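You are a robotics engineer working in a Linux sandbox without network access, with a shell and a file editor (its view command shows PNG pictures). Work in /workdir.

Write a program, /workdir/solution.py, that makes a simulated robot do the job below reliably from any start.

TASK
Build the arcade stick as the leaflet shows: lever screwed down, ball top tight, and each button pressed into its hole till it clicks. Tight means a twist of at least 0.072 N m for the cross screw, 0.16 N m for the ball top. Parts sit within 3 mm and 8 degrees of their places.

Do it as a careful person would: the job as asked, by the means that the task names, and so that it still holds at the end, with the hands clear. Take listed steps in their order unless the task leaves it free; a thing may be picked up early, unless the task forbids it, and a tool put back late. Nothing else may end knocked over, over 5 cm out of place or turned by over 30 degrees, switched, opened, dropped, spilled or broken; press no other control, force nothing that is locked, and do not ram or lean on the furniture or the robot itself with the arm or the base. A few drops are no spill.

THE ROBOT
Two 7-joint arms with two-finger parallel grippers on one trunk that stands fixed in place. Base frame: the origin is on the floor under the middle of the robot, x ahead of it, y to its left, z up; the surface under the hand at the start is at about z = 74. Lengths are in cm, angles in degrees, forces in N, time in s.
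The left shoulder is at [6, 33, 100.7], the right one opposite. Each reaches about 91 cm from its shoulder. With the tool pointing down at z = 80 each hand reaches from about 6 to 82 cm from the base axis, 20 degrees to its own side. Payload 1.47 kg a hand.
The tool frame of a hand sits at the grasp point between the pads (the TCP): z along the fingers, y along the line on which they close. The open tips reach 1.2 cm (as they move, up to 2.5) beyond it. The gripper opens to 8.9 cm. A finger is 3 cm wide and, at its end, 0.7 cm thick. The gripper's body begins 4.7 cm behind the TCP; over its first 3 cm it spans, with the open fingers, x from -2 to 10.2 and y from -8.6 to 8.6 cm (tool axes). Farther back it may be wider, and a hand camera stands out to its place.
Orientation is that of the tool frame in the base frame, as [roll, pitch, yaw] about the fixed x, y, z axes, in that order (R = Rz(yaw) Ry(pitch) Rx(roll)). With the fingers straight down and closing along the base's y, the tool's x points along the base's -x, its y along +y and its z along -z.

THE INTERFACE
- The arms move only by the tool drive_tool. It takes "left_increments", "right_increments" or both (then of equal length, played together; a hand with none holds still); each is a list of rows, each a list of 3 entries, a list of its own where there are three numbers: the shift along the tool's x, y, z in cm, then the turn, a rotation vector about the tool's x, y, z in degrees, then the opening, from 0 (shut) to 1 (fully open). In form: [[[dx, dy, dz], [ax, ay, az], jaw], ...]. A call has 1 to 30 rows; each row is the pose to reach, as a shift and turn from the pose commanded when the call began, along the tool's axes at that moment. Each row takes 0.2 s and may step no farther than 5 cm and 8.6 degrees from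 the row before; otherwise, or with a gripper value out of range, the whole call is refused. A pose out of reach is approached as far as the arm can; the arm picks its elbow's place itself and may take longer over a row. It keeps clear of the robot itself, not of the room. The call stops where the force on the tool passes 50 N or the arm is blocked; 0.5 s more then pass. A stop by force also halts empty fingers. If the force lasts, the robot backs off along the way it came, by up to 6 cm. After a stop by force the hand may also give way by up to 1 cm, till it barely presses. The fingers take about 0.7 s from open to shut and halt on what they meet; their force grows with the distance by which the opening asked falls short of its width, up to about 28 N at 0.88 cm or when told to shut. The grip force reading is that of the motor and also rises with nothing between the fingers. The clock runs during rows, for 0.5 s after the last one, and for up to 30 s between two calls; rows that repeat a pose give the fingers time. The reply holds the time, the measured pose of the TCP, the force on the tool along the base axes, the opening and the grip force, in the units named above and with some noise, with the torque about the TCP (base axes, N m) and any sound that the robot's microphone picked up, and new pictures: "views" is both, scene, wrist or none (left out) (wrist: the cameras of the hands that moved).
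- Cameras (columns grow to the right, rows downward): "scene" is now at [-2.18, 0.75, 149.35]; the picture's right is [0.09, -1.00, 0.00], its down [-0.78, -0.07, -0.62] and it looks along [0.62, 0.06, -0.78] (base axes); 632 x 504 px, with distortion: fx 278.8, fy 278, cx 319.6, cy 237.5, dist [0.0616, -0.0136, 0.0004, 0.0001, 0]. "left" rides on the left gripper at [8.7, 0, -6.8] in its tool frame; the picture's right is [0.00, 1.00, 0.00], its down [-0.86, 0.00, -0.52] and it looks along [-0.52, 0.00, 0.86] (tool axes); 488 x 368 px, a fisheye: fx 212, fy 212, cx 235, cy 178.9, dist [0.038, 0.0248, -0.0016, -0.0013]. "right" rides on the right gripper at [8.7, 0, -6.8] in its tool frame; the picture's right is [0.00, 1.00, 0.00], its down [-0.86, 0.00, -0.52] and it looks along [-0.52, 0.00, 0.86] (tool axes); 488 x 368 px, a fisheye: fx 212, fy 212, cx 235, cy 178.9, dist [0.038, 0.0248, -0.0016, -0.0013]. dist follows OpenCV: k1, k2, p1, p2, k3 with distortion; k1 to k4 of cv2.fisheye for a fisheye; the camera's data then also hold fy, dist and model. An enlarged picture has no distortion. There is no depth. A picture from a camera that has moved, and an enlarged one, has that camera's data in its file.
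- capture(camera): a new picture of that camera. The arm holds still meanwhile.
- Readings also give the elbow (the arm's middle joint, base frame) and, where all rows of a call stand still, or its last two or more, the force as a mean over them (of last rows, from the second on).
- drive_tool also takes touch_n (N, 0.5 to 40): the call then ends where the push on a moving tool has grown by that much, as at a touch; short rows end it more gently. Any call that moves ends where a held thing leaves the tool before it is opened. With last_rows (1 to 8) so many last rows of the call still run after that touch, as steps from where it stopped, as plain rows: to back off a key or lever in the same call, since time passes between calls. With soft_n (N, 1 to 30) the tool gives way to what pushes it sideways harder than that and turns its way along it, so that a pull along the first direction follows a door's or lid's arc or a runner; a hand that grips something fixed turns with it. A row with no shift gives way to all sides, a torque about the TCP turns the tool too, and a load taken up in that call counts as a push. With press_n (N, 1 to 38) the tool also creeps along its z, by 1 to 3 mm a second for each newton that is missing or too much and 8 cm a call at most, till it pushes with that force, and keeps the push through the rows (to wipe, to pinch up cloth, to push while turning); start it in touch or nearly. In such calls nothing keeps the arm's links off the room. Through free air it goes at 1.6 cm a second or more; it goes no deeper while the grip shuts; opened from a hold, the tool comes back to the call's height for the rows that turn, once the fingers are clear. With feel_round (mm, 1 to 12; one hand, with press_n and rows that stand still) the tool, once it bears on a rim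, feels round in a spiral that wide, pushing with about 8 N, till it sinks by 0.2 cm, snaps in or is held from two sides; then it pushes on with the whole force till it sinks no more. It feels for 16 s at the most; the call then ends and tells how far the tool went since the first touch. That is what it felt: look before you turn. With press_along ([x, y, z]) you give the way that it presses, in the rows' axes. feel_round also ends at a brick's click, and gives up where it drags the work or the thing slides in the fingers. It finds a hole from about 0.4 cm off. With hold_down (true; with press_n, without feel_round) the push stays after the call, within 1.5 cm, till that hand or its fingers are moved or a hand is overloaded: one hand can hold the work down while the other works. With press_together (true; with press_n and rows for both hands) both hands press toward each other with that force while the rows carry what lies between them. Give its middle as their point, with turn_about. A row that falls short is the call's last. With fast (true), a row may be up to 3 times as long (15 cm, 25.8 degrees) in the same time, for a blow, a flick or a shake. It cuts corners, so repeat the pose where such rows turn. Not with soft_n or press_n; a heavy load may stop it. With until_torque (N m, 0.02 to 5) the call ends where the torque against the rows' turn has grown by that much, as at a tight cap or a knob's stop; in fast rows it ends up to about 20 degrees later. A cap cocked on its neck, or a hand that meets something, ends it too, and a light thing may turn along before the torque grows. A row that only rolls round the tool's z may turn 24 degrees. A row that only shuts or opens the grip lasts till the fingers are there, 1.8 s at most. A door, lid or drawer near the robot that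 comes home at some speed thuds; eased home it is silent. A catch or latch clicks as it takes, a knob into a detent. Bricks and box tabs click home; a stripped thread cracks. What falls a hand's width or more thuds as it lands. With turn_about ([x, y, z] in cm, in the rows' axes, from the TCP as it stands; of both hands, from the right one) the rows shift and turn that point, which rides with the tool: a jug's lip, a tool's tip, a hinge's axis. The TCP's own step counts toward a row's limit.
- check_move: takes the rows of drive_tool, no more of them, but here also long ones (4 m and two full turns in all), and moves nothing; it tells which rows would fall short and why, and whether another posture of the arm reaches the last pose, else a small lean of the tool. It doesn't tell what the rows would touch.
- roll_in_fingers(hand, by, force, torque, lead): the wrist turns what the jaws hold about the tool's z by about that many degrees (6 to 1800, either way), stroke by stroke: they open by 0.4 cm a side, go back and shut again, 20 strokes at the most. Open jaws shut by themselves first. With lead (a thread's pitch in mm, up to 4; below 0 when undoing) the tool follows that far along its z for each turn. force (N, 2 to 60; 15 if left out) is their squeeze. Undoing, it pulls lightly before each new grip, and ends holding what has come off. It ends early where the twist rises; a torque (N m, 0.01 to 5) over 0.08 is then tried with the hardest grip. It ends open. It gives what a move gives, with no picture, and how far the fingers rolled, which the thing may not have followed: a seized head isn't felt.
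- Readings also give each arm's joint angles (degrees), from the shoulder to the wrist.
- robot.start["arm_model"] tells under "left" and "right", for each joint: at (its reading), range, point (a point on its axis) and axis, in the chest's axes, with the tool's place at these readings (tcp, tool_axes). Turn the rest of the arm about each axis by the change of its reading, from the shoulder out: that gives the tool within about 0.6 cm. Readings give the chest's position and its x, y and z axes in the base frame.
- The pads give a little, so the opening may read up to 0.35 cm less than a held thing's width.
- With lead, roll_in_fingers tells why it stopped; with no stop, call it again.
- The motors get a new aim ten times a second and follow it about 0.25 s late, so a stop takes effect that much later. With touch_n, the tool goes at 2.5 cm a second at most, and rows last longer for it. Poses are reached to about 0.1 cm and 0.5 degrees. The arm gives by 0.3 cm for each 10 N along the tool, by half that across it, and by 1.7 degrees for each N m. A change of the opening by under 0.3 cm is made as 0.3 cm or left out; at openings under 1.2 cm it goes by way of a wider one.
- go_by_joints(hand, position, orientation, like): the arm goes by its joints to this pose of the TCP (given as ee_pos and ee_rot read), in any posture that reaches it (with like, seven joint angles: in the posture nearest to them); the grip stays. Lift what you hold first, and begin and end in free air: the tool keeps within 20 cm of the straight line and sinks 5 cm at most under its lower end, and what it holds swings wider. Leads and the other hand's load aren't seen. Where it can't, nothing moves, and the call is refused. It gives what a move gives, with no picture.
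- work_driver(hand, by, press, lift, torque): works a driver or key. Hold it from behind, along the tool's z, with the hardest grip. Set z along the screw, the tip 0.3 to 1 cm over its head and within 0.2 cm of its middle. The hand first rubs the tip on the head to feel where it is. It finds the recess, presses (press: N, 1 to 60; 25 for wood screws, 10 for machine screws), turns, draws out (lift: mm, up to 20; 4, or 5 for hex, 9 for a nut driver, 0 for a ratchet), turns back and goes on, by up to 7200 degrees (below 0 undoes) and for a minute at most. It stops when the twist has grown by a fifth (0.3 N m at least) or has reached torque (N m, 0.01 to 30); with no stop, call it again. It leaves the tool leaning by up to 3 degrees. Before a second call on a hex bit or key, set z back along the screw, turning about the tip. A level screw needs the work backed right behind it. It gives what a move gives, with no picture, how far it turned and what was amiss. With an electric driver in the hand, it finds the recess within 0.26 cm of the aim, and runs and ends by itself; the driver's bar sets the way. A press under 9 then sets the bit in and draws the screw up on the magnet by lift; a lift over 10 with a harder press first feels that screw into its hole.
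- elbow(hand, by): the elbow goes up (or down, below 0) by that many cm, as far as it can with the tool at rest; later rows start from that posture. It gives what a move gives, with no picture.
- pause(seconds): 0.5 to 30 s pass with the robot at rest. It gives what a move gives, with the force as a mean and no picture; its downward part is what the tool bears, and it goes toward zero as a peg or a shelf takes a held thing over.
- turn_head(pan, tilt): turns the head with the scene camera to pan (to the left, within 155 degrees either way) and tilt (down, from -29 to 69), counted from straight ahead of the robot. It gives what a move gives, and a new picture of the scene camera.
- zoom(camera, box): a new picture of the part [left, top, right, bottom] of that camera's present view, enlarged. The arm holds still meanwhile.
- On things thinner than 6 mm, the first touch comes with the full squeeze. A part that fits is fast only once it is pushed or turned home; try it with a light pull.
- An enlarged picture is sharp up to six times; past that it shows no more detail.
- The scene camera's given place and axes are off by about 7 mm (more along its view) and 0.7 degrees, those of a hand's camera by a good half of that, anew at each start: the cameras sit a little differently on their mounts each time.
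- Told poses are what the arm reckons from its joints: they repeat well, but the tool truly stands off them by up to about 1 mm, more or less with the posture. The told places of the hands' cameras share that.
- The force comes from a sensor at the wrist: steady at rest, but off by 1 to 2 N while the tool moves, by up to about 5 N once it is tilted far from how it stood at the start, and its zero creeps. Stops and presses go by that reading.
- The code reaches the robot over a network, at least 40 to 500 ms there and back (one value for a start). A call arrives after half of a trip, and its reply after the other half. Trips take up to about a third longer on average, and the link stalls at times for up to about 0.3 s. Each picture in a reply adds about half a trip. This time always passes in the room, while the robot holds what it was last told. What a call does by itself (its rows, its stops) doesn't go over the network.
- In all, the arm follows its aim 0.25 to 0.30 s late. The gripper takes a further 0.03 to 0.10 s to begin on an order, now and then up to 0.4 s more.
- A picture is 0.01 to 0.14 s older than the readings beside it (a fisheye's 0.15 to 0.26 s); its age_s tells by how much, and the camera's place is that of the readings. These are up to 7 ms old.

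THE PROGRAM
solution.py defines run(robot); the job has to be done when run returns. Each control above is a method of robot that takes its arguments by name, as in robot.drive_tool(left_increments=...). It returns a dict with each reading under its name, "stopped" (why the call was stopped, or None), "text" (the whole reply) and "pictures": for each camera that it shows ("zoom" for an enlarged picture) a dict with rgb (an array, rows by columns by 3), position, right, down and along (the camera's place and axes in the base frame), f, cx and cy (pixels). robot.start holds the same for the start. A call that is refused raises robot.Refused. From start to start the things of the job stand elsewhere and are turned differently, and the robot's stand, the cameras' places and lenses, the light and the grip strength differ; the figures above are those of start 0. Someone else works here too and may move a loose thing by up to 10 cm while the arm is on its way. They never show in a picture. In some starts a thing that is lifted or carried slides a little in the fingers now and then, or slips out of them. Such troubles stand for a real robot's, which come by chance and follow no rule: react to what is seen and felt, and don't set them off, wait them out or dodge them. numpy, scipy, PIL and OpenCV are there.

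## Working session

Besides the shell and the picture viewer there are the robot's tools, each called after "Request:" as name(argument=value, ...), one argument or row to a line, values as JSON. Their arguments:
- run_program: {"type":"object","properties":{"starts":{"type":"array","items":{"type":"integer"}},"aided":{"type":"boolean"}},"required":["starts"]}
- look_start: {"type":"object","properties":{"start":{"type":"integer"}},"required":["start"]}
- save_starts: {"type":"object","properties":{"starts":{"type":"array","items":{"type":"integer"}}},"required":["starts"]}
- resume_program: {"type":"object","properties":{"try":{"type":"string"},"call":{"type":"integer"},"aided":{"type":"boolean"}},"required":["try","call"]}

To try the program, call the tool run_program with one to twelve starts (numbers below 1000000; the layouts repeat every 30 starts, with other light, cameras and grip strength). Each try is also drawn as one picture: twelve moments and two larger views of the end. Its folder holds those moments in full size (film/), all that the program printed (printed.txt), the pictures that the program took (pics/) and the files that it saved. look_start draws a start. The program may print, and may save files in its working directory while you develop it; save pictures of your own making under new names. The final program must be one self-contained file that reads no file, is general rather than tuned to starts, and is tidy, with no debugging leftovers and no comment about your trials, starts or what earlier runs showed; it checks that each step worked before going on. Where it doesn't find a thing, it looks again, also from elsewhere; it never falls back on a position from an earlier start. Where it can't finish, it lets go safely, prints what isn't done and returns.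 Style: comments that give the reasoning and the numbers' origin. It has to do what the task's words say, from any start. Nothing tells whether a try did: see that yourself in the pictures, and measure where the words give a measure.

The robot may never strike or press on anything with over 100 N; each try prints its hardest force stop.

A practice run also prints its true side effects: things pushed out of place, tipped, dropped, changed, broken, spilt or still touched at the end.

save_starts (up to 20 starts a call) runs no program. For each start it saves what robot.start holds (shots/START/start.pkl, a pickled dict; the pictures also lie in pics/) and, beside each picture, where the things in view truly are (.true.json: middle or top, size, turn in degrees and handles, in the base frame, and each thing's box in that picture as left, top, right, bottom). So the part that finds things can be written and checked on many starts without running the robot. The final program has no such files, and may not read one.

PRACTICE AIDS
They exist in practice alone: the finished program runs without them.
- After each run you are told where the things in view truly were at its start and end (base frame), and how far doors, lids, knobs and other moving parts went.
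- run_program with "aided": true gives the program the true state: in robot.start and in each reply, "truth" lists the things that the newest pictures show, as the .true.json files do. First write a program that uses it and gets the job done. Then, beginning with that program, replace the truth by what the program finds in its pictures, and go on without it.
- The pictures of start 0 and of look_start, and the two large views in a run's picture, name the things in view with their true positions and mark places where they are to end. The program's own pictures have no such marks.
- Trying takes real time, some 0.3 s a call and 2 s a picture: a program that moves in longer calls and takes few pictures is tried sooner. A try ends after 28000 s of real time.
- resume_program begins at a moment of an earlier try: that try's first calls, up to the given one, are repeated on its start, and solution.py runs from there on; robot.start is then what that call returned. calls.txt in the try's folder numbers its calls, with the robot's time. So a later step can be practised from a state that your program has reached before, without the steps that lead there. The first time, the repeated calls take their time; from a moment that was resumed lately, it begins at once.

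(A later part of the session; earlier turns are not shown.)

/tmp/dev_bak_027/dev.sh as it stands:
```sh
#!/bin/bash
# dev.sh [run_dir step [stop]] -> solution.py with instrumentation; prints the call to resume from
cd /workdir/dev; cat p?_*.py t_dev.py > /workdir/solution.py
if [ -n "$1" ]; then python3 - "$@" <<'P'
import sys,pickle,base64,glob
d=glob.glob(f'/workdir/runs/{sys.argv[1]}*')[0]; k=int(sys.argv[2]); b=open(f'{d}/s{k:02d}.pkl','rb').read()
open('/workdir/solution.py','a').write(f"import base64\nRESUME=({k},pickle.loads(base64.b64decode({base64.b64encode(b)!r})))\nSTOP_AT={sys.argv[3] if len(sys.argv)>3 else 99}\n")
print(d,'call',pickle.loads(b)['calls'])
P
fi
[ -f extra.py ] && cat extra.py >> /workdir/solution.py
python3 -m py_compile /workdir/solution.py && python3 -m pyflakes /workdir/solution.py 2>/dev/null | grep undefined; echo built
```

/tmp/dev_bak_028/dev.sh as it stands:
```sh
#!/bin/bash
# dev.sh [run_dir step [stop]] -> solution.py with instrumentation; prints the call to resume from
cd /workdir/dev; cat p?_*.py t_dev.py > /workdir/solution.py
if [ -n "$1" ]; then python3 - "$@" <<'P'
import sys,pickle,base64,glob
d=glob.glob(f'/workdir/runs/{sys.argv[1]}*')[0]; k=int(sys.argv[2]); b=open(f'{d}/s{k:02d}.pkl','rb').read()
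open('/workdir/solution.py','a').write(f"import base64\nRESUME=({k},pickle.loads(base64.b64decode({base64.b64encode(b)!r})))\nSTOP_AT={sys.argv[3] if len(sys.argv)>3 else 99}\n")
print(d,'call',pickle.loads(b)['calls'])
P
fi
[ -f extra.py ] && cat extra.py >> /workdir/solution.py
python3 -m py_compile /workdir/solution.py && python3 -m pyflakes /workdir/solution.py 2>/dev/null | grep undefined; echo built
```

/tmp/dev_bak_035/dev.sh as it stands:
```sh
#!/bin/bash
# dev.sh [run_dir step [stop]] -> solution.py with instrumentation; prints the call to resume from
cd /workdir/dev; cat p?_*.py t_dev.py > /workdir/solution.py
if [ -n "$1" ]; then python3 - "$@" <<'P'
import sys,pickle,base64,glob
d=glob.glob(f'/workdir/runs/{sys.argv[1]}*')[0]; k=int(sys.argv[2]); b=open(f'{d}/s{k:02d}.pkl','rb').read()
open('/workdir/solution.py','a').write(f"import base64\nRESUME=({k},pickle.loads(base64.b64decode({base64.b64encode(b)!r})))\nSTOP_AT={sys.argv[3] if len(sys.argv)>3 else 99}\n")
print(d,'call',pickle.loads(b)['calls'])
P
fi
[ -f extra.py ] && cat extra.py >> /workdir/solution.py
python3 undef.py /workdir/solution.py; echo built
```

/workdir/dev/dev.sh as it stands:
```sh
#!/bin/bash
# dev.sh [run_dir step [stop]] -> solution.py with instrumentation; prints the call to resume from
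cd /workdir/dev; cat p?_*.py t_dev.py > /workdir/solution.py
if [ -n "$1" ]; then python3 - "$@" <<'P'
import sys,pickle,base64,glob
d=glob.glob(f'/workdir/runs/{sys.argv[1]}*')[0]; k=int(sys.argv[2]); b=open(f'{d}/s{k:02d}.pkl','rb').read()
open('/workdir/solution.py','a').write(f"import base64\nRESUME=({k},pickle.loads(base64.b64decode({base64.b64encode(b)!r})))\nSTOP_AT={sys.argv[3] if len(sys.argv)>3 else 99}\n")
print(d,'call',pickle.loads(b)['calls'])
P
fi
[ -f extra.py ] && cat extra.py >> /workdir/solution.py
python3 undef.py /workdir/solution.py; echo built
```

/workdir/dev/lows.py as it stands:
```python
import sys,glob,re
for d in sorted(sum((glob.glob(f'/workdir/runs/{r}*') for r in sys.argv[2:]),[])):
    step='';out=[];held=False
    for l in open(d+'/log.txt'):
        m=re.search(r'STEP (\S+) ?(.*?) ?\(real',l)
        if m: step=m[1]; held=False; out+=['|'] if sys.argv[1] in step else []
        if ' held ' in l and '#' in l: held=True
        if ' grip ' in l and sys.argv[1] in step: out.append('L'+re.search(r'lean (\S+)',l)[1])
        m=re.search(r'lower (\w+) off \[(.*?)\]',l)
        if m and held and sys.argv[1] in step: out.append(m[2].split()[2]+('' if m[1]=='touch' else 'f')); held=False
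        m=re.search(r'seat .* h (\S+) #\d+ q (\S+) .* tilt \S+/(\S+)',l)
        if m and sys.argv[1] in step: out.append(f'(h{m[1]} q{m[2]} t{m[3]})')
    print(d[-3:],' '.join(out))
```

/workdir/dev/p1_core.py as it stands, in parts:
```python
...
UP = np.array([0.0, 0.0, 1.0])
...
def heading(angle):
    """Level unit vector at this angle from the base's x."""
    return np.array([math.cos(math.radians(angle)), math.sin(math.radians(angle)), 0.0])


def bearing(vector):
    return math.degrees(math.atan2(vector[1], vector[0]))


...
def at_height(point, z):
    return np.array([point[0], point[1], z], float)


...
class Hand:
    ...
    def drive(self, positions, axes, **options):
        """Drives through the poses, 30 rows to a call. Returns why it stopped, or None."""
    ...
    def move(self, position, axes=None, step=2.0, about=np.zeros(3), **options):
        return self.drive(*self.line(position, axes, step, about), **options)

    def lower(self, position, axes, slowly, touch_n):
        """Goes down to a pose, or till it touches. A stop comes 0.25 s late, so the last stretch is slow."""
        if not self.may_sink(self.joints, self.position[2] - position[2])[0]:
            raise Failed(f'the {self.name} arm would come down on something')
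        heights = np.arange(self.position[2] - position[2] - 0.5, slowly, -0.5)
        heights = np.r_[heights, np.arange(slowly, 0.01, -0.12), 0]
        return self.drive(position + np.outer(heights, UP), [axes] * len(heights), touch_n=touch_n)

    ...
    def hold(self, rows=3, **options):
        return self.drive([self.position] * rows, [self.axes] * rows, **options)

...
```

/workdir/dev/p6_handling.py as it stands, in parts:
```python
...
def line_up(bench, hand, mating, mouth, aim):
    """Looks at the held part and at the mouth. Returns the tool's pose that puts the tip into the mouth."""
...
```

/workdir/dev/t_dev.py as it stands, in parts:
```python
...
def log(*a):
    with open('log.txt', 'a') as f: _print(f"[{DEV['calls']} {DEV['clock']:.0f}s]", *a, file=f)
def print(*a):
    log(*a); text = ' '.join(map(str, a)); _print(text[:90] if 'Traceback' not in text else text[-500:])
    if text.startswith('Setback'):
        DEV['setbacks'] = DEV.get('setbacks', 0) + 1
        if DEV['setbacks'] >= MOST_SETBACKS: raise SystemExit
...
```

```bash
cd /workdir; ls runs | tail -12; python3 dev/lows.py set_lever_in 035 034 033 032 2>/dev/null; grep -n -A60 'STEP set_lever_in' runs/035*143/log.txt | cut -c1-210 | head -70
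```

```text
033_start111
034_start100
034_start105
034_start111
035_start130
035_start135
035_start138
035_start139
035_start140
035_start141
035_start142
035_start143
100 
105 
111 
9:[139 240s] STEP set_lever_in lever (real 227)
10-[143 245s]  sight l lever #8 q 0.91 err [-0.01  0.04  0.02] tilt 0.0/0 yaw 0.2
11-[146 252s]  grip lever l lean 0 reach 49 w 4.39 at [53.86 23.3  78.77]
12-[151 262s]  held lever #9 q 0.83 hold [-0.07 -0.01  2.33] z [ 0.01  0.   -1.  ] err [0.02 0.07 0.09] tilt 0.1/0 yaw 0.1
13-[155 265s]  sight l case #10 q 0.96 err [0.09 0.08 0.03] tilt 0.0/0 yaw 0.0
14-[158 271s]   lower touch off [0.03 0.07 2.14] F [ 0.6  1.5 -0.7]
15-[163 275s]  held lever #11 q 0.85 hold [-0.1  -0.02  2.39] z [ 0.02  0.   -1.  ] err [0.03 0.05 0.05] tilt 0.5/0 yaw 0.0
16-[167 279s]  sight l case #12 q 0.95 err [0.09 0.06 0.04] tilt 0.0/0 yaw 0.0
17-[170 284s]   lower touch off [-0.03  0.08  2.11] F [ 0.3  1.  -1.2]
18-[175 288s]  held lever #13 q 0.87 hold [-0.1  -0.02  2.37] z [ 0.02  0.01 -1.  ] err [-0.02  0.05  0.08] tilt 0.3/1 yaw 0.0
19-[179 292s]  sight l case #14 q 0.95 err [0.1  0.05 0.02] tilt 0.0/0 yaw 0.0
20-[182 298s]   lower touch off [ 0.1  -0.08  2.3 ] F [ 0.3  0.3 -0.2]
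21-[187 302s]  held lever #15 q 0.78 hold [-0.18 -0.03  2.71] z [ 0.03  0.   -1.  ] err [-0.01  0.12 -0.05] tilt 0.7/1 yaw 0.0
22-[191 305s]  sight l case #16 q 0.96 err [0.12 0.05 0.03] tilt 0.0/0 yaw -0.0
23-[194 311s]   lower touch off [0.06 0.03 2.1 ] F [ 0.4  1.  -1. ]
24-[199 316s]  held lever #17 q 0.77 hold [-0.21 -0.01  2.75] z [ 0.04  0.   -1.  ] err [ 0.02  0.16 -0.04] tilt 0.6/1 yaw -0.1
25-[203 319s]  sight l case #18 q 0.93 err [0.12 0.06 0.02] tilt 0.0/0 yaw -0.0
26-[206 325s]   lower touch off [ 0.   -0.05  2.16] F [ 0.3 -0.1 -0.1]
27-[211 329s]  held lever #19 q 0.74 hold [-0.27 -0.    2.82] z [ 0.04  0.   -1.  ] err [-0.06  0.16 -0.12] tilt 0.4/2 yaw 0.2
28-[215 333s]  sight l case #20 q 0.94 err [0.12 0.08 0.04] tilt 0.0/0 yaw 0.0
29-[218 340s]   lower touch off [-0.05 -0.01  2.07] F [0.7 0.  0.1]
30-[223 344s]  held lever #21 q 0.71 hold [-0.3  -0.03  2.89] z [ 0.05  0.   -1.  ] err [ 0.03  0.22 -0.22] tilt 0.4/2 yaw -0.3
31-[227 347s]  sight l case #22 q 0.98 err [0.14 0.05 0.04] tilt 0.0/0 yaw -0.0
32-[230 353s]   lower touch off [0.08 0.03 2.  ] F [ 1.  -0.2 -0.6]
33-[235 358s]  held lever #23 q 0.74 hold [-0.29 -0.01  2.82] z [ 0.04  0.   -1.  ] err [ 0.    0.22 -0.13] tilt 0.6/2 yaw -0.4
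34-[239 361s]  sight l case #24 q 0.93 err [0.12 0.07 0.03] tilt 0.0/0 yaw -0.0
35-[242 367s]   lower touch off [0.02 0.07 1.89] F [ 0.4  0.8 -0.7]
36-[247 371s]  held lever #25 q 0.72 hold [-0.28 -0.02  2.84] z [ 0.04  0.   -1.  ] err [-0.06  0.24 -0.19] tilt 0.2/2 yaw 0.1
37-[251 376s]  sight l case #26 q 0.95 err [0.1  0.06 0.02] tilt 0.0/0 yaw 0.0
38-[254 382s]   lower touch off [ 0.06 -0.04  2.05] F [ 1.  -0.7 -0.5]
39-[259 386s]  held lever #27 q 0.77 hold [-0.24 -0.04  2.8 ] z [ 0.04  0.   -1.  ] err [-0.04  0.17 -0.17] tilt 0.2/2 yaw -0.1
40-[263 390s]  sight l case #28 q 0.96 err [0.1  0.05 0.03] tilt 0.0/0 yaw -0.0
41-[266 396s]   lower touch off [ 0.07 -0.01  2.07] F [ 0.6 -0.3 -0.2]
42-[271 400s]  held lever #29 q 0.74 hold [-0.26 -0.01  2.78] z [ 0.04  0.   -1.  ] err [ 0.01  0.18 -0.1 ] tilt 0.1/2 yaw 0.0
43-[275 403s]  sight l case #30 q 0.97 err [0.1  0.02 0.03] tilt 0.0/0 yaw 0.0
44-[278 409s]   lower touch off [ 0.08 -0.03  2.1 ] F [ 0.6 -0.3 -0.4]
45-[283 413s]  held lever #31 q 0.72 hold [-0.28 -0.01  2.85] z [ 0.05  0.01 -1.  ] err [-0.05  0.26 -0.19] tilt 0.4/2 yaw 0.0
46-[287 417s]  sight l case #32 q 0.98 err [0.11 0.04 0.02] tilt 0.0/0 yaw 0.0
47-[290 423s]   lower touch off [ 0.02 -0.01  2.04] F [ 0.5 -0.4 -0.4]
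48-[291 424s] Setback: the lever would not go in.
49-[295 434s]   lower touch off [0.   0.01 0.16] F [ 0.5 -0.4 -0.1]
50-[297 438s]  set down [42.11 20.97 85.58]
51-[351 513s]  sight l driver #33 q 0.61 err [-0.06 -0.06  0.03] tilt 0.0/0 tip [-0.06 -0.06  0.03] yaw -0.4
52-[351 513s]  survey ['case MISSING', 'red MISSING', 'ball MISSING', 'first screw MISSING', 'second screw MISSING']
53-[351 513s] Setback: the case is nowhere to be seen.
54-[396 588s]  sight l driver #34 q 0.54 err [-0.05 -0.06  0.03] tilt 0.0/0 tip [-0.05 -0.06  0.03] yaw 0.2
55-[406 617s]  inspect red [72.56 -8.18 74.  ] True #35 q 0.94 err [-0.03 -0.11 -0.06] tilt 0.0/0
56-[417 640s]  inspect ball [71.92 37.17 75.66] True #36 q 0.90 err [ 0.02  0.   -0.01] tilt 0.0/0
57-[425 652s]  inspect first screw [81.36 25.94 74.35] True #38 q 0.45 err [ 0.04 -0.11  0.04] tilt 80.0/80
58-[433 665s]  inspect second screw [77.3  27.11 74.35] True #40 q 0.48 err [0.15 0.04 0.15] tilt 80.0/80
59-[433 665s]  survey []
60-[437 671s]  sight l lever #41 q 0.87 err [0.03 0.02 0.02] tilt 0.0/0 yaw 0.5
61-[440 678s]  grip lever l lean 0 reach 38 w 4.36 at [42.36 20.91 78.76]
62-[445 687s]  held lever #42 q 0.83 hold [-0.15 -0.01  2.37] z [ 0.01 -0.   -1.  ] err [-0.    0.05  0.07] tilt 0.7/0 yaw 0.4
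63-[449 690s]  sight l case #43 q 0.94 err [0.11 0.08 0.03] tilt 0.0/0 yaw 0.1
64-[452 699s]   lower free off [-0.01  0.1  -0.04] F [ 0.8  0.5 -1.8]
65-[457 707s]  seat lever True h 0.04 #44 q 0.71 err [0.02 0.08 0.07] tilt 0.0/0 yaw 0.1
66-[457 707s] STEP set_screw_in first screw (real 652)
67-[461 715s]  sight l first screw #45 q 0.42 err [-0.   -0.09  0.05] tilt 80.0/80
68-[463 721s]   lower touch off [-0.01  0.01  0.23] F [0.7 0.7 0.4]
69-[464 723s]  grip first screw l lean 15 reach 75 w 0.94 at [81.08 25.85 76.85]
```

```bash
cd /workdir; python3 dev/lows.py set_lever_in 035 027 028 029 030; python3 dev/lows.py put_washer_on 035; python3 dev/lows.py set_button_in 035 | cut -c1-600; python3 dev/lows.py set_screw_in 035; for s in 130 138 139 140 141 142; do grep STEP runs/035_start$s/log.txt | grep -E 'lever|washer|white' | tr '\n' ' '; echo; done
```

```text
t61 
t62 
t63 
t65 
t66 
t67 
t70 
t75 
t81 
100 
105 
111 
100 
105 
111 
130 | L0 0.01f (h0.08 q0.79 t0)
135 | L0 2.26 2.05 2.18 0.01f (h0.15 q0.81 t0)
138 | L0 0.f (h0.11 q0.77 t0)
139 | L0 2.2 2.23 2.34 2.04 2.11 2.07 2.18 -0.03f (h0.04 q0.74 t0)
140 | L0 0.02f (h0.08 q0.77 t0)
141 | L15 L0 0.01f (h0.12 q0.78 t0)
142 | L0 2.07 0.09f (h-0.01 q0.71 t0)
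143 | L0 2.14 2.11 2.3 2.1 2.16 2.07 2. 1.89 2.05 2.07 2.1 2.04 L0 -0.04f (h0.04 q0.71 t0)
130 | L0 0.03f (h-0.02 q0.64 t0)
135 
138 | L0 0.99 1.01 1.12 0.05f (h-0.03 q0.75 t0)
139 | L0 1. 1.03 1.12 -0.01f (h-0.03 q0.61 t0)
140 | L0 1.02 1.12 2.05 0.01f (h0.07 q0.59 t0)
141 | L0 -0.03f (h0.01 q0.66 t0)
142 | L0 -0.05f (h-0.0 q0.61 t0)
143 | L0 -0.01f (h0.07 q0.68 t0)
130 | L0 0.04f (h0.11 q0.89 t0) | L0 0.45 0.f (h0.11 q0.97 t0) | L0 -0.03f (h0.13 q0.98 t0) | L0 0.01f (h0.12 q0.95 t0) | L0 0.06f (h0.17 q0.98 t0) | L0 0.46 0.09f (h0.14 q0.98 t0) | L0 -0.02f (h0.11 q0.98 t0) | L0 0.05f (h0.16 q0.95 t0)
135 
138 | L0 -0.09f (h0.09 q0.91 t0) | L0 0.02f (h0.14 q0.95 t0) | L0 0.1f (h0.12 q0.98 t0) | L30 -0.f (h0.07 q0.89 t0) | L0 0.43 (h0.16 q0.99 t0) | L0 0.51 0.1f (h0.12 q0.99 t0) | L10 -0.06f (h0.14 q0.98 t0) | L0 0.47 0.02f (h0.15 q0.98 t0)
139 | L0 0.47 0.01f (h0.03 q0.91 t0) | L0 0.01f (h0.06 q0.95 t0) | L0 0.45 (h0.12 q1.00 t0) | L0 0.42 (h0.07 q0.97 t0) | L0 -0.03f (h0.09 q0.97 t0) | L0 0.02f (h0.12 q1.00 t0) | L10 0.55 0.03f (h0.15 q0.97 t0) | L0 -0.04f (h0.1 q0.89 t0)
140 | L10 0.43 (h0.02 q0.92 t0) | L0 0.53 0.49 0.71 0.03f (h0.06 q0.96 t0) | L0 0.44 (h0.1 q0.98 t0) | L0 0.45 (h0.09 q0.94 t0) | L0 0.45 0.44 (h0.11 q0.97 t0) | L0 0.53 0.52 0.55 0.44 (h0.13 q0.98 t0) | L0 -0.01f (h0.14 q0.99 t0) | L0 0.01f (h0.14 q0.95 t0)
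141 | L0 -0.07f (h0.12 q0.92 t0) | L0 0.03f (h0.06 q0.95 t0) | L0 0.44 (h0.07 q0.99 t0) | L30 -0.f (h0.08 q0.85 t0) | L0 0.05f (h0.1 q0.98 t0) | L20 0.4 (h0.05 q0.97 t0) | L0 -0.04f (h0.12 q0.98 t0) | L0 0.07f (h0.11 q0.89 t0)
142 | L0 -0.06f (h0.1 q0.93 t0) | L0 0.43 (h0.08 q0.99 t0) | L10 0.07f (h0.13 q0.98 t0) | L0 -0.01f (h0.08 q0.96 t0) | L0 -0.01f (h0.1 q1.00 t0) | L0 -0.04f (h0.14 q0.97 t0) | L20 -0.f (h0.13 q0.90 t0) | L0 0.48 0.03f (h0.11 q0.99 t0)
143 
130 | L15 L0 -0.05f (h0.31 q0.72 t0) | L0 -0.05f (h0.47 q0.72 t0)
135 | L15 L0 0.09f (h0.51 q0.82 t0) | L0 0.47 (h-0.15 q0.42 t36)
138 | L45 L0 0.05f (h0.4 q0.77 t0) | L15 L0 -0.02f (h0.45 q0.85 t0)
139 | L0 -0.07f (h0.5 q0.78 t0) | L0 -0.04f (h0.54 q0.75 t0)
140 | L0 -0.01f (h0.47 q0.76 t0) | L15 L0 -0.06f (h0.47 q0.74 t0)
141 | L0 L0 0.05f (h0.42 q0.73 t0) | L0 0.03f (h0.47 q0.88 t0)
142 | L15 L0 -0.03f (h0.48 q0.75 t0) | L0 L0 -0.f (h0.6 q0.84 t0)
143 | L15 L0 0.06f (h0.45 q0.74 t0) | L0 L0 0.08f (h0.48 q0.80 t0)
[144 238s] STEP set_lever_in lever (real 221) [327 580s] STEP put_washer_on washer (real 587) [445 900s] STEP set_button_in white (real 905) [472 944s] STEP press_button white (real 945) 
[154 225s] STEP set_lever_in lever (real 229) [364 608s] STEP put_washer_on washer (real 633) [461 828s] STEP set_button_in white (real 876) [485 861s] STEP press_button white (real 910) 
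[140 230s] STEP set_lever_in lever (real 220) [380 602s] STEP put_washer_on washer (real 620) [479 849s] STEP set_button_in white (real 898) [518 904s] STEP press_button white (real 952) 
[143 266s] STEP set_lever_in lever (real 233) [326 640s] STEP put_washer_on washer (real 618) [424 892s] STEP set_button_in white (real 898) [451 945s] STEP press_button white (real 945) 
[140 225s] STEP set_lever_in lever (real 217) [410 698s] STEP put_washer_on washer (real 702) [519 1000s] STEP set_button_in white (real 999) [546 1039s] STEP press_button white (real 1039) 
[225 359s] STEP set_lever_in lever (real 324) [448 759s] STEP put_washer_on washer (real 744) [509 952s] STEP set_button_in white (real 943) [535 991s] STEP press_button white (real 981) 
```

```bash
cd /workdir/dev; cat > extra.py <<'E'

def insert(bench, hand, mating, mouth, aim):
    tests = [('feel', (0, 0)), ('firm', (0, 0)), ('feel', (0.15, 0)), ('firm', (0.15, 0)), ('feel', (0, 0.15)), ('firm', (0, 0.15)), ('feel', (-0.2, -0.2)), ('soft', (-0.15, 0)), ('soft', (0, -0.15)), ('feel', (0.3, 0))]
    for how, nudge in tests:
        position, tool = line_up(bench, hand, mating, mouth, aim)
        position = position + np.array(nudge) @ [heading(bearing(tool[:, 0]) + a) for a in (0, 90)]
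        hand.move(position + max(hand.position[2] - position[2], 0.6) * UP, tool)
        hand.move(position + 0.45 * UP, tool, step=0.7)
        if how == 'soft':
            hs = np.arange(0.3, -mating.depth, -0.12)
            st = hand.drive(position + np.outer(hs, UP), [tool] * len(hs), touch_n=10, soft_n=2)
        else:
            hand.lower(position - mating.depth * UP, tool, slowly=mating.depth + 0.33, touch_n=4 if how == 'feel' else 11)
        d1 = position[2] - hand.position[2]; t = DEV['clock']; txt = ''
        if how == 'feel' and d1 < mating.enough:
            hand.hold(3, press_n=6, feel_round=3, press_along=(-UP @ hand.axes).tolist())
            txt = [l for l in hand.reply['text'].split('\n') if not l.startswith(('clock', 'left_', 'right_', 'chest', 'head'))]
        print(how, nudge, f'{d1:.2f}', hand.position - position, hand.force, f"{DEV['clock'] - t:.0f}s"); log(txt)
        hand.move(at_height(hand.position, position[2] + 2.5), step=0.7)
    raise SystemExit
E
./dev.sh 035_start143 2 3
```

```text
/workdir/runs/035_start143 call 139
built
```

Request:
resume_program(
  try="035_start143",
  call=139,
  aided=true,
)

```text
start 143: the program ran to its end; ended at 449 s after 134 calls; force stops 0; side effects: stick lever is still touched; picture: runs/036_start143/film.png
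truly, at the start (base frame, cm): arcade stick case middle [49.8, -0.6, 76.6], turned 6.0 degrees; joystick lever middle [53.9, 23.3, 77.7], turned -74.0 degrees; dust washer middle [69.0, 25.5, 76.9], turned -89.0 degrees; ball top middle [71.8, 37.2, 75.7], turned -142.0 degrees; pink push button middle [58.0, -16.3, 75.6], turned -59.0 degrees; white push button middle [87.7, -28.7, 75.6], turned -152.0 degrees; green push button middle [60.0, -24.6, 75.6], turned 21.0 degrees; blue push button middle [52.3, -27.9, 75.6], turned 0.0 degrees; red push button middle [72.5, -8.2, 75.6], turned 125.0 degrees; grey push button middle [64.4, -15.1, 75.6], turned 132.0 degrees; orange push button middle [71.8, 4.1, 75.6], turned 163.0 degrees; yellow push button middle [46.2, -31.0, 75.6], turned 97.0 degrees; electric cross screwdriver middle [59.0, 35.8, 89.9], turned -67.0 degrees; way bar (green end pushed in: it drives in; red: o middle [58.5, 35.6, 84.8], slid to 0.5 (shut -0.5, open 0.5); tool block middle [59.0, 35.8, 77.5], turned -67.0 degrees; screw holder middle [69.0, 24.1, 75.6], turned -89.0 degrees
truly, at the end (base frame, cm): arcade stick case middle [49.8, -0.6, 76.6], turned 6.0 degrees; joystick lever middle [41.6, -1.8, 85.3], turned -174.0 degrees; dust washer middle [69.0, 25.5, 76.9], turned -89.0 degrees; ball top middle [71.8, 37.2, 75.7], turned -142.0 degrees; pink push button middle [58.0, -16.3, 75.6], turned -59.0 degrees; white push button middle [87.7, -28.7, 75.6], turned -152.0 degrees; green push button middle [60.0, -24.6, 75.6], turned 21.0 degrees; blue push button middle [52.3, -27.9, 75.6], turned 0.0 degrees; red push button middle [72.5, -8.2, 75.6], turned 125.0 degrees; grey push button middle [64.4, -15.1, 75.6], turned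 132.0 degrees; orange push button middle [71.8, 4.1, 75.6], turned 163.0 degrees; yellow push button middle [46.2, -31.0, 75.6], turned 97.0 degrees; screw holder middle [69.0, 24.1, 75.6], turned -89.0 degrees; way bar (green end pushed in: it drives in; red: o middle [58.5, 35.6, 84.8], slid to 0.5 (shut -0.5, open 0.5); electric cross screwdriver middle [59.0, 35.8, 89.9], turned -67.0 degrees; electric cross screwdriver shaft middle [59.0, 35.8, 79.5], turned to -0.0 degrees (shut 0.0, open 360.0)
truly, parts that move: way bar (green end pushed in: it drives in; red: o slides from -5 (shut) to 5 (open) mm: 5 at the start, 5 to 5 on the way, 5 at the end; electric cross screwdriver shaft turns from 0 (shut) to 360 (open) degrees: -0 at the start, -0 to -0 on the way, -0 at the end
feel (0, 0) 0.16 [-0.07  0.12 -2.35] [0.2 0.7 0.3] 4s
firm (0, 0) 0.14 [ 0.01  0.12 -0.14] [ 0.3  0.5 -0.3] 0s
feel (0.15, 0) -0.23 [ 0.07  0.31 -2.36] [ 0.5  0.2 -0.3] 9s
firm (0.15, 0) 0.15 [ 0.11 -0.07 -0.15] [ 0.7 -0.2  0. ] 0s
feel (0, 0.15) 0.17 [-0.16  0.16 -2.75] [-0.5  1.   1.2] 6s
firm (0, 0.15) 0.16 [-0.03  0.04 -0.16] [-0.3  0.8  0. ] 0s
feel (-0.2, -0.2) 0.30 [ 0.19  0.06 -2.73] [ 0.8 -0.6 -0.4] 4s
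soft (-0.15, 0) 0.41 [ 0.04  0.06 -0.41] [ 0.5  0.4 -1.8] 0s
soft (0, -0.15) 0.20 [ 0.12 -0.14 -0.2 ] [0.6 0.1 0.1] 0s
feel (0.3, 0) 0.16 [-0.19 -0.07 -0.19] [ 2.  -1.7  3.6] 18s
```

```bash
cd /workdir; cut -c1-330 runs/036_start143/log.txt | grep -v ' sight '
```

```text
[140 242s] STEP survey (real 178)
[140 242s] STEP bring_case_within_reach (real 178)
[140 242s] STEP set_lever_in lever (real 178)
[147 254s]  grip lever l lean 0 reach 49 w 4.39 at [53.87 23.3  78.74]
[152 263s]  held lever #2 q 0.82 hold [-0.07 -0.    2.37] z [ 0.01  0.   -1.  ] err [-0.04  0.08  0.07] tilt 0.4/0 yaw 0.1
[159 272s]   lower touch off [ 0.01 -0.01  2.14] F [ 0.7  1.6 -0.6]
[160 277s] !! drive_tool stopped in row 3 (left hand): it sank and bears again, or is held from two sides; the commanded pose is now the measured one None
[160 277s] feel (0, 0) 0.16 [-0.07  0.12 -2.35] [0.2 0.7 0.3] 4s
[160 277s] ["left joints allow a turn about the tool's z of: [170.0, -250.0]", 'the left tool went since the first touch: [-0.1, 0.12, -2.21]', 'stopped in row 3 (left hand): it sank and bears again, or is held from two sides; the commanded pose is now the measured one']
[165 282s]  held lever #4 q 0.80 hold [-0.11  0.01  2.35] z [ 0.01  0.   -1.  ] err [0.04 0.13 0.05] tilt 0.1/1 yaw 0.2
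[172 292s]   lower touch off [0.01 0.12 2.16] F [ 0.3  0.5 -0.3]
[172 292s] firm (0, 0) 0.14 [ 0.01  0.12 -0.14] [ 0.3  0.5 -0.3] 0s
[172 292s] 
[177 297s]  held lever #6 q 0.80 hold [-0.11 -0.07  2.38] z [ 0.01  0.   -1.  ] err [0.01 0.08 0.03] tilt 0.1/1 yaw -0.7
[184 306s]   lower touch off [ 0.02 -0.03  2.53] F [0.4 0.2 0.1]
[185 315s] !! drive_tool stopped in row 3 (left hand): it sank and bears again, or is held from two sides; the commanded pose is now the measured one None
[185 315s] feel (0.15, 0) -0.23 [ 0.07  0.31 -2.36] [ 0.5  0.2 -0.3] 9s
[185 315s] ["left joints allow a turn about the tool's z of: [170.0, -250.0]", 'the left tool went since the first touch: [0.02, 0.37, -2.62]', 'stopped in row 3 (left hand): it sank and bears again, or is held from two sides; the commanded pose is now the measured one']
[190 320s]  held lever #8 q 0.77 hold [-0.17 -0.02  2.76] z [ 0.02  0.   -1.  ] err [ 0.    0.14 -0.07] tilt 0.6/1 yaw -0.0
[197 330s]   lower touch off [ 0.11 -0.07  2.15] F [ 0.7 -0.2  0. ]
[197 330s] firm (0.15, 0) 0.15 [ 0.11 -0.07 -0.15] [ 0.7 -0.2  0. ] 0s
[197 330s] 
[202 335s]  held lever #10 q 0.76 hold [-0.17 -0.03  2.75] z [ 0.03  0.   -1.  ] err [ 0.07  0.13 -0.05] tilt 0.2/2 yaw -0.1
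[209 345s]   lower touch off [ 0.04 -0.06  2.13] F [0.4 0.2 0. ]
[210 351s] !! drive_tool stopped in row 3 (left hand): it sank and bears again, or is held from two sides; the commanded pose is now the measured one None
[210 351s] feel (0, 0.15) 0.17 [-0.16  0.16 -2.75] [-0.5  1.   1.2] 6s
[210 351s] ["left joints allow a turn about the tool's z of: [170.0, -250.0]", 'the left tool went since the first touch: [-0.2, 0.21, -2.59]', 'stopped in row 3 (left hand): it sank and bears again, or is held from two sides; the commanded pose is now the measured one']
[215 356s]  held lever #12 q 0.74 hold [-0.19 -0.02  2.72] z [ 0.02  0.   -1.  ] err [-0.01  0.18 -0.03] tilt 0.4/2 yaw 0.2
[222 366s]   lower touch off [-0.03  0.04  2.14] F [-0.3  0.8  0. ]
[222 366s] firm (0, 0.15) 0.16 [-0.03  0.04 -0.16] [-0.3  0.8  0. ] 0s
[222 366s] 
[227 371s]  held lever #14 q 0.76 hold [-0.19 -0.    2.76] z [ 0.02  0.   -1.  ] err [-0.02  0.12 -0.12] tilt 0.3/1 yaw -0.8
[234 382s]   lower touch off [ 0.13 -0.    2.  ] F [ 1.9  0.2 -2.1]
[235 386s] !! drive_tool stopped in row 3 (left hand): it sank and bears again, or is held from two sides; the commanded pose is now the measured one None
[235 386s] feel (-0.2, -0.2) 0.30 [ 0.19  0.06 -2.73] [ 0.8 -0.6 -0.4] 4s
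[235 386s] ["left joints allow a turn about the tool's z of: [170.0, -250.0]", 'the left tool went since the first touch: [0.07, 0.06, -2.43]', 'stopped in row 3 (left hand): it sank and bears again, or is held from two sides; the commanded pose is now the measured one']
[240 391s]  held lever #16 q 0.76 hold [-0.19 -0.03  2.76] z [ 0.02  0.   -1.  ] err [-0.    0.2  -0.07] tilt 0.1/1 yaw -0.0
[247 401s] soft (-0.15, 0) 0.41 [ 0.04  0.06 -0.41] [ 0.5  0.4 -1.8] 0s
[247 401s] 
[252 406s]  held lever #18 q 0.77 hold [-0.19 -0.01  2.78] z [ 0.03  0.   -1.  ] err [ 0.04  0.16 -0.08] tilt 0.1/2 yaw -0.0
[259 416s] soft (0, -0.15) 0.20 [ 0.12 -0.14 -0.2 ] [0.6 0.1 0.1] 0s
[259 416s] 
[264 420s]  held lever #20 q 0.74 hold [-0.18 -0.02  2.78] z [ 0.02  0.   -1.  ] err [ 0.04  0.17 -0.09] tilt 0.2/2 yaw -0.1
[271 430s]   lower touch off [ 0.06 -0.03  2.14] F [ 0.5 -0.2 -0.6]
[272 447s] feel (0.3, 0) 0.16 [-0.19 -0.07 -0.19] [ 2.  -1.7  3.6] 18s
[272 447s] ["left joints allow a turn about the tool's z of: [170.0, -220.0]", 'the left tool went since the first touch: [-0.23, -0.06, -0.01]']
[273 449s] END real 411
```

```bash
cd /workdir/dev; cat > extra.py <<'E'

def insert(bench, hand, mating, mouth, aim):
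    tests = [('feel', (0, 0)), ('feel', (0.15, 0)), ('feel', (0, 0.15)), ('feel', (-0.15, -0.15)), ('feel', (0.35, 0)), ('feel', (0, -0.35))]
    for how, nudge in tests:
        position, tool = line_up(bench, hand, mating, mouth, aim)
        position = position + np.array(nudge) @ [heading(bearing(tool[:, 0]) + a) for a in (0, 90)]
        hand.move(position + max(hand.position[2] - position[2], 0.6) * UP, tool)
        hand.move(position + 0.45 * UP, tool, step=0.7)
        hand.lower(position - mating.depth * UP, tool, slowly=mating.depth + 0.33, touch_n=4 if how == 'feel' else 11)
        d1 = position[2] - hand.position[2]; t = DEV['clock']; txt = ''
        if how == 'feel' and d1 < mating.enough:
            hand.hold(3, press_n=5, feel_round=4, press_along=(-UP @ hand.axes).tolist())
            txt = [l for l in hand.reply['text'].split('\n') if not l.startswith(('clock', 'left_', 'right_', 'chest', 'head'))]
        print(how, nudge, f'{d1:.2f}', hand.position - position, hand.force, f"{DEV['clock'] - t:.0f}s"); log(txt)
        hand.move(at_height(hand.position, position[2] + 2.5), step=0.7)
    raise SystemExit
E
./dev.sh 035_start139 8 9
```

```text
/workdir/runs/035_start139 call 380
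built
```

Request:
resume_program(
  try="035_start139",
  call=380,
  aided=true,
)

```text
start 139: the program ran to its end; ended at 745 s after 87 calls; force stops 0; side effects: stick washer is still touched; picture: runs/037_start139/film.png
truly, at the start (base frame, cm): arcade stick case middle [52.3, 1.4, 76.6], turned -4.0 degrees; joystick lever middle [47.5, 23.2, 77.7], turned -131.0 degrees; dust washer middle [73.3, 23.7, 76.9], turned -93.0 degrees; cross screw middle [74.4, 36.0, 74.3], turned 133.0 degrees; ball top middle [58.3, 24.0, 75.7], turned -116.0 degrees; pink push button middle [42.1, -24.4, 75.6], turned 55.0 degrees; white push button middle [48.6, -21.2, 75.6], turned 164.0 degrees; green push button middle [57.3, -24.6, 75.6], turned -113.0 degrees; blue push button middle [61.4, -13.2, 75.6], turned 32.0 degrees; red push button middle [65.2, -21.3, 75.6], turned 89.0 degrees; grey push button middle [61.5, -30.5, 75.6], turned -75.0 degrees; orange push button middle [78.5, -32.6, 75.6], turned -156.0 degrees; yellow push button middle [68.1, -15.2, 75.6], turned 45.0 degrees; electric cross screwdriver middle [58.4, 35.1, 89.9], turned -99.0 degrees; way bar (green end pushed in: it drives in; red: o middle [58.0, 35.1, 84.8], slid to 0.5 (shut -0.5, open 0.5); tool block middle [58.5, 35.0, 77.5], turned -99.0 degrees
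truly, at the end (base frame, cm): arcade stick case middle [52.3, 1.4, 76.6], turned -4.0 degrees; joystick lever middle [44.2, 2.1, 79.9], turned 176.0 degrees; dust washer middle [44.1, 1.8, 86.1], turned -112.0 degrees; cross screw middle [44.5, 5.5, 79.0], turned 53.0 degrees; cross screw middle [44.0, -1.3, 79.0], turned -9.0 degrees; ball top middle [58.3, 24.0, 75.7], turned -116.0 degrees; pink push button middle [42.1, -24.4, 75.6], turned 55.0 degrees; white push button middle [48.6, -21.2, 75.6], turned 164.0 degrees; green push button middle [57.3, -24.6, 75.6], turned -113.0 degrees; blue push button middle [61.4, -13.2, 75.6], turned 32.0 degrees; red push button middle [65.2, -21.3, 75.6], turned 89.0 degrees; grey push button middle [61.5, -30.5, 75.6], turned -75.0 degrees; orange push button middle [78.5, -32.6, 75.6], turned -156.0 degrees; yellow push button middle [68.1, -15.2, 75.6], turned 45.0 degrees; electric cross screwdriver middle [58.3, 34.9, 89.9], turned -100.0 degrees; way bar (green end pushed in: it drives in; red: o middle [57.8, 35.0, 84.8], slid to 0.5 (shut -0.5, open 0.5)
truly, parts that move: way bar (green end pushed in: it drives in; red: o slides from -5 (shut) to 5 (open) mm: 5 at the start, 5 to 5 on the way, 5 at the end
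feel (0, 0) 1.01 [-0.03  0.12 -3.41] [0.2 0.6 1.6] 5s
feel (0.15, 0) -0.03 [-0.13  0.2  -3.04] [-0.5  0.6  1.5] 6s
feel (0, 0.15) 1.00 [-0.15  0.04 -3.11] [-0.9  0.4  1.6] 6s
feel (-0.15, -0.15) 0.97 [ 0.26  0.17 -3.36] [-0.5 -0.1  0.7] 9s
feel (0.35, 0) -0.01 [-0.3   0.34 -3.42] [0.2 0.4 1.6] 9s
feel (0, -0.35) -0.05 [ 0.14  0.12 -0.96] [ 0.  -0.3  0.8] 5s
```

```bash
cd /workdir; cut -c1-260 runs/037_start139/log.txt | grep -v ' sight ' | grep -v 'left joints allow'; ls dev/extra.py
```

```text
[381 604s] STEP survey (real 439)
[381 604s] STEP bring_case_within_reach (real 439)
[381 604s] STEP set_lever_in lever (real 439)
[381 604s] STEP set_screw_in first screw (real 439)
[381 604s] STEP set_screw_in second screw (real 439)
[381 604s] STEP drive_screw first screw (real 439)
[381 604s] STEP drive_screw second screw (real 439)
[381 604s] STEP put_driver_back (real 439)
[381 604s] STEP put_washer_on washer (real 439)
[388 614s]  grip washer l lean 0 reach 69 w 3.76 at [73.81 23.4  78.59]
[393 622s]  held washer #2 q 0.92 hold [-0.63 -0.02  1.64] z [-0.01  0.   -1.  ] err [-0.11  0.07  0.  ] tilt 0.3/0
[400 631s]   lower touch off [ 0.   -0.    1.09] F [-0.6 -0.1  0.5]
[401 636s] !! drive_tool stopped in row 3 (left hand): it sank and bears again, or is held from two sides; the commanded pose is now the measured one None
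[401 636s] feel (0, 0) 1.01 [-0.03  0.12 -3.41] [0.2 0.6 1.6] 5s
[406 642s]  held washer #4 q 0.89 hold [-0.62 -0.05  1.62] z [-0.  0. -1.] err [-0.02  0.09  0.  ] tilt 0.1/1
[413 650s]   lower touch off [ 0.01 -0.06  2.13] F [-0.4  0.1  0.7]
[414 656s] !! drive_tool stopped in row 3 (left hand): it sank and bears again, or is held from two sides; the commanded pose is now the measured one None
[414 656s] feel (0.15, 0) -0.03 [-0.13  0.2  -3.04] [-0.5  0.6  1.5] 6s
[419 661s]  held washer #6 q 0.92 hold [-0.61 -0.07  1.64] z [ 0.01  0.   -1.  ] err [-0.    0.13  0.07] tilt 0.9/2
[426 671s]   lower touch off [-0.04 -0.09  1.1 ] F [-0.1  0.3  1. ]
[427 677s] !! drive_tool stopped in row 3 (left hand): it sank and bears again, or is held from two sides; the commanded pose is now the measured one None
[427 677s] feel (0, 0.15) 1.00 [-0.15  0.04 -3.11] [-0.9  0.4  1.6] 6s
[432 683s]  held washer #8 q 0.94 hold [-0.59 -0.04  1.61] z [ 0.02  0.   -1.  ] err [-0.01  0.06  0.01] tilt 0.4/1
[439 692s]   lower touch off [ 0.06 -0.03  1.13] F [ 0.5 -0.1  0.6]
[440 702s] !! drive_tool stopped in row 3 (left hand): it sank and bears again, or is held from two sides; the commanded pose is now the measured one None
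[440 702s] feel (-0.15, -0.15) 0.97 [ 0.26  0.17 -3.36] [-0.5 -0.1  0.7] 9s
[445 707s]  held washer #10 q 0.94 hold [-0.58 -0.04  1.63] z [-0.  0. -1.] err [-0.08  0.05  0.02] tilt 1.1/0
[452 715s]   lower touch off [0.06 0.01 2.11] F [-0.3 -0.1  1.1]
[453 724s] !! drive_tool stopped in row 3 (left hand): it sank and bears again, or is held from two sides; the commanded pose is now the measured one None
[453 724s] feel (0.35, 0) -0.01 [-0.3   0.34 -3.42] [0.2 0.4 1.6] 9s
[458 730s]  held washer #12 q 0.89 hold [-0.56 -0.03  1.6 ] z [ 0.01  0.01 -1.  ] err [-0.05  0.03  0.06] tilt 0.8/2
[465 738s]   lower touch off [ 0.05 -0.07  2.15] F [-0.2 -0.4  0.5]
[466 743s] !! drive_tool stopped in row 3 (left hand): it sank and bears again, or is held from two sides; the commanded pose is now the measured one None
[466 743s] feel (0, -0.35) -0.05 [ 0.14  0.12 -0.96] [ 0.  -0.3  0.8] 5s
[467 745s] END real 606
dev/extra.py
```

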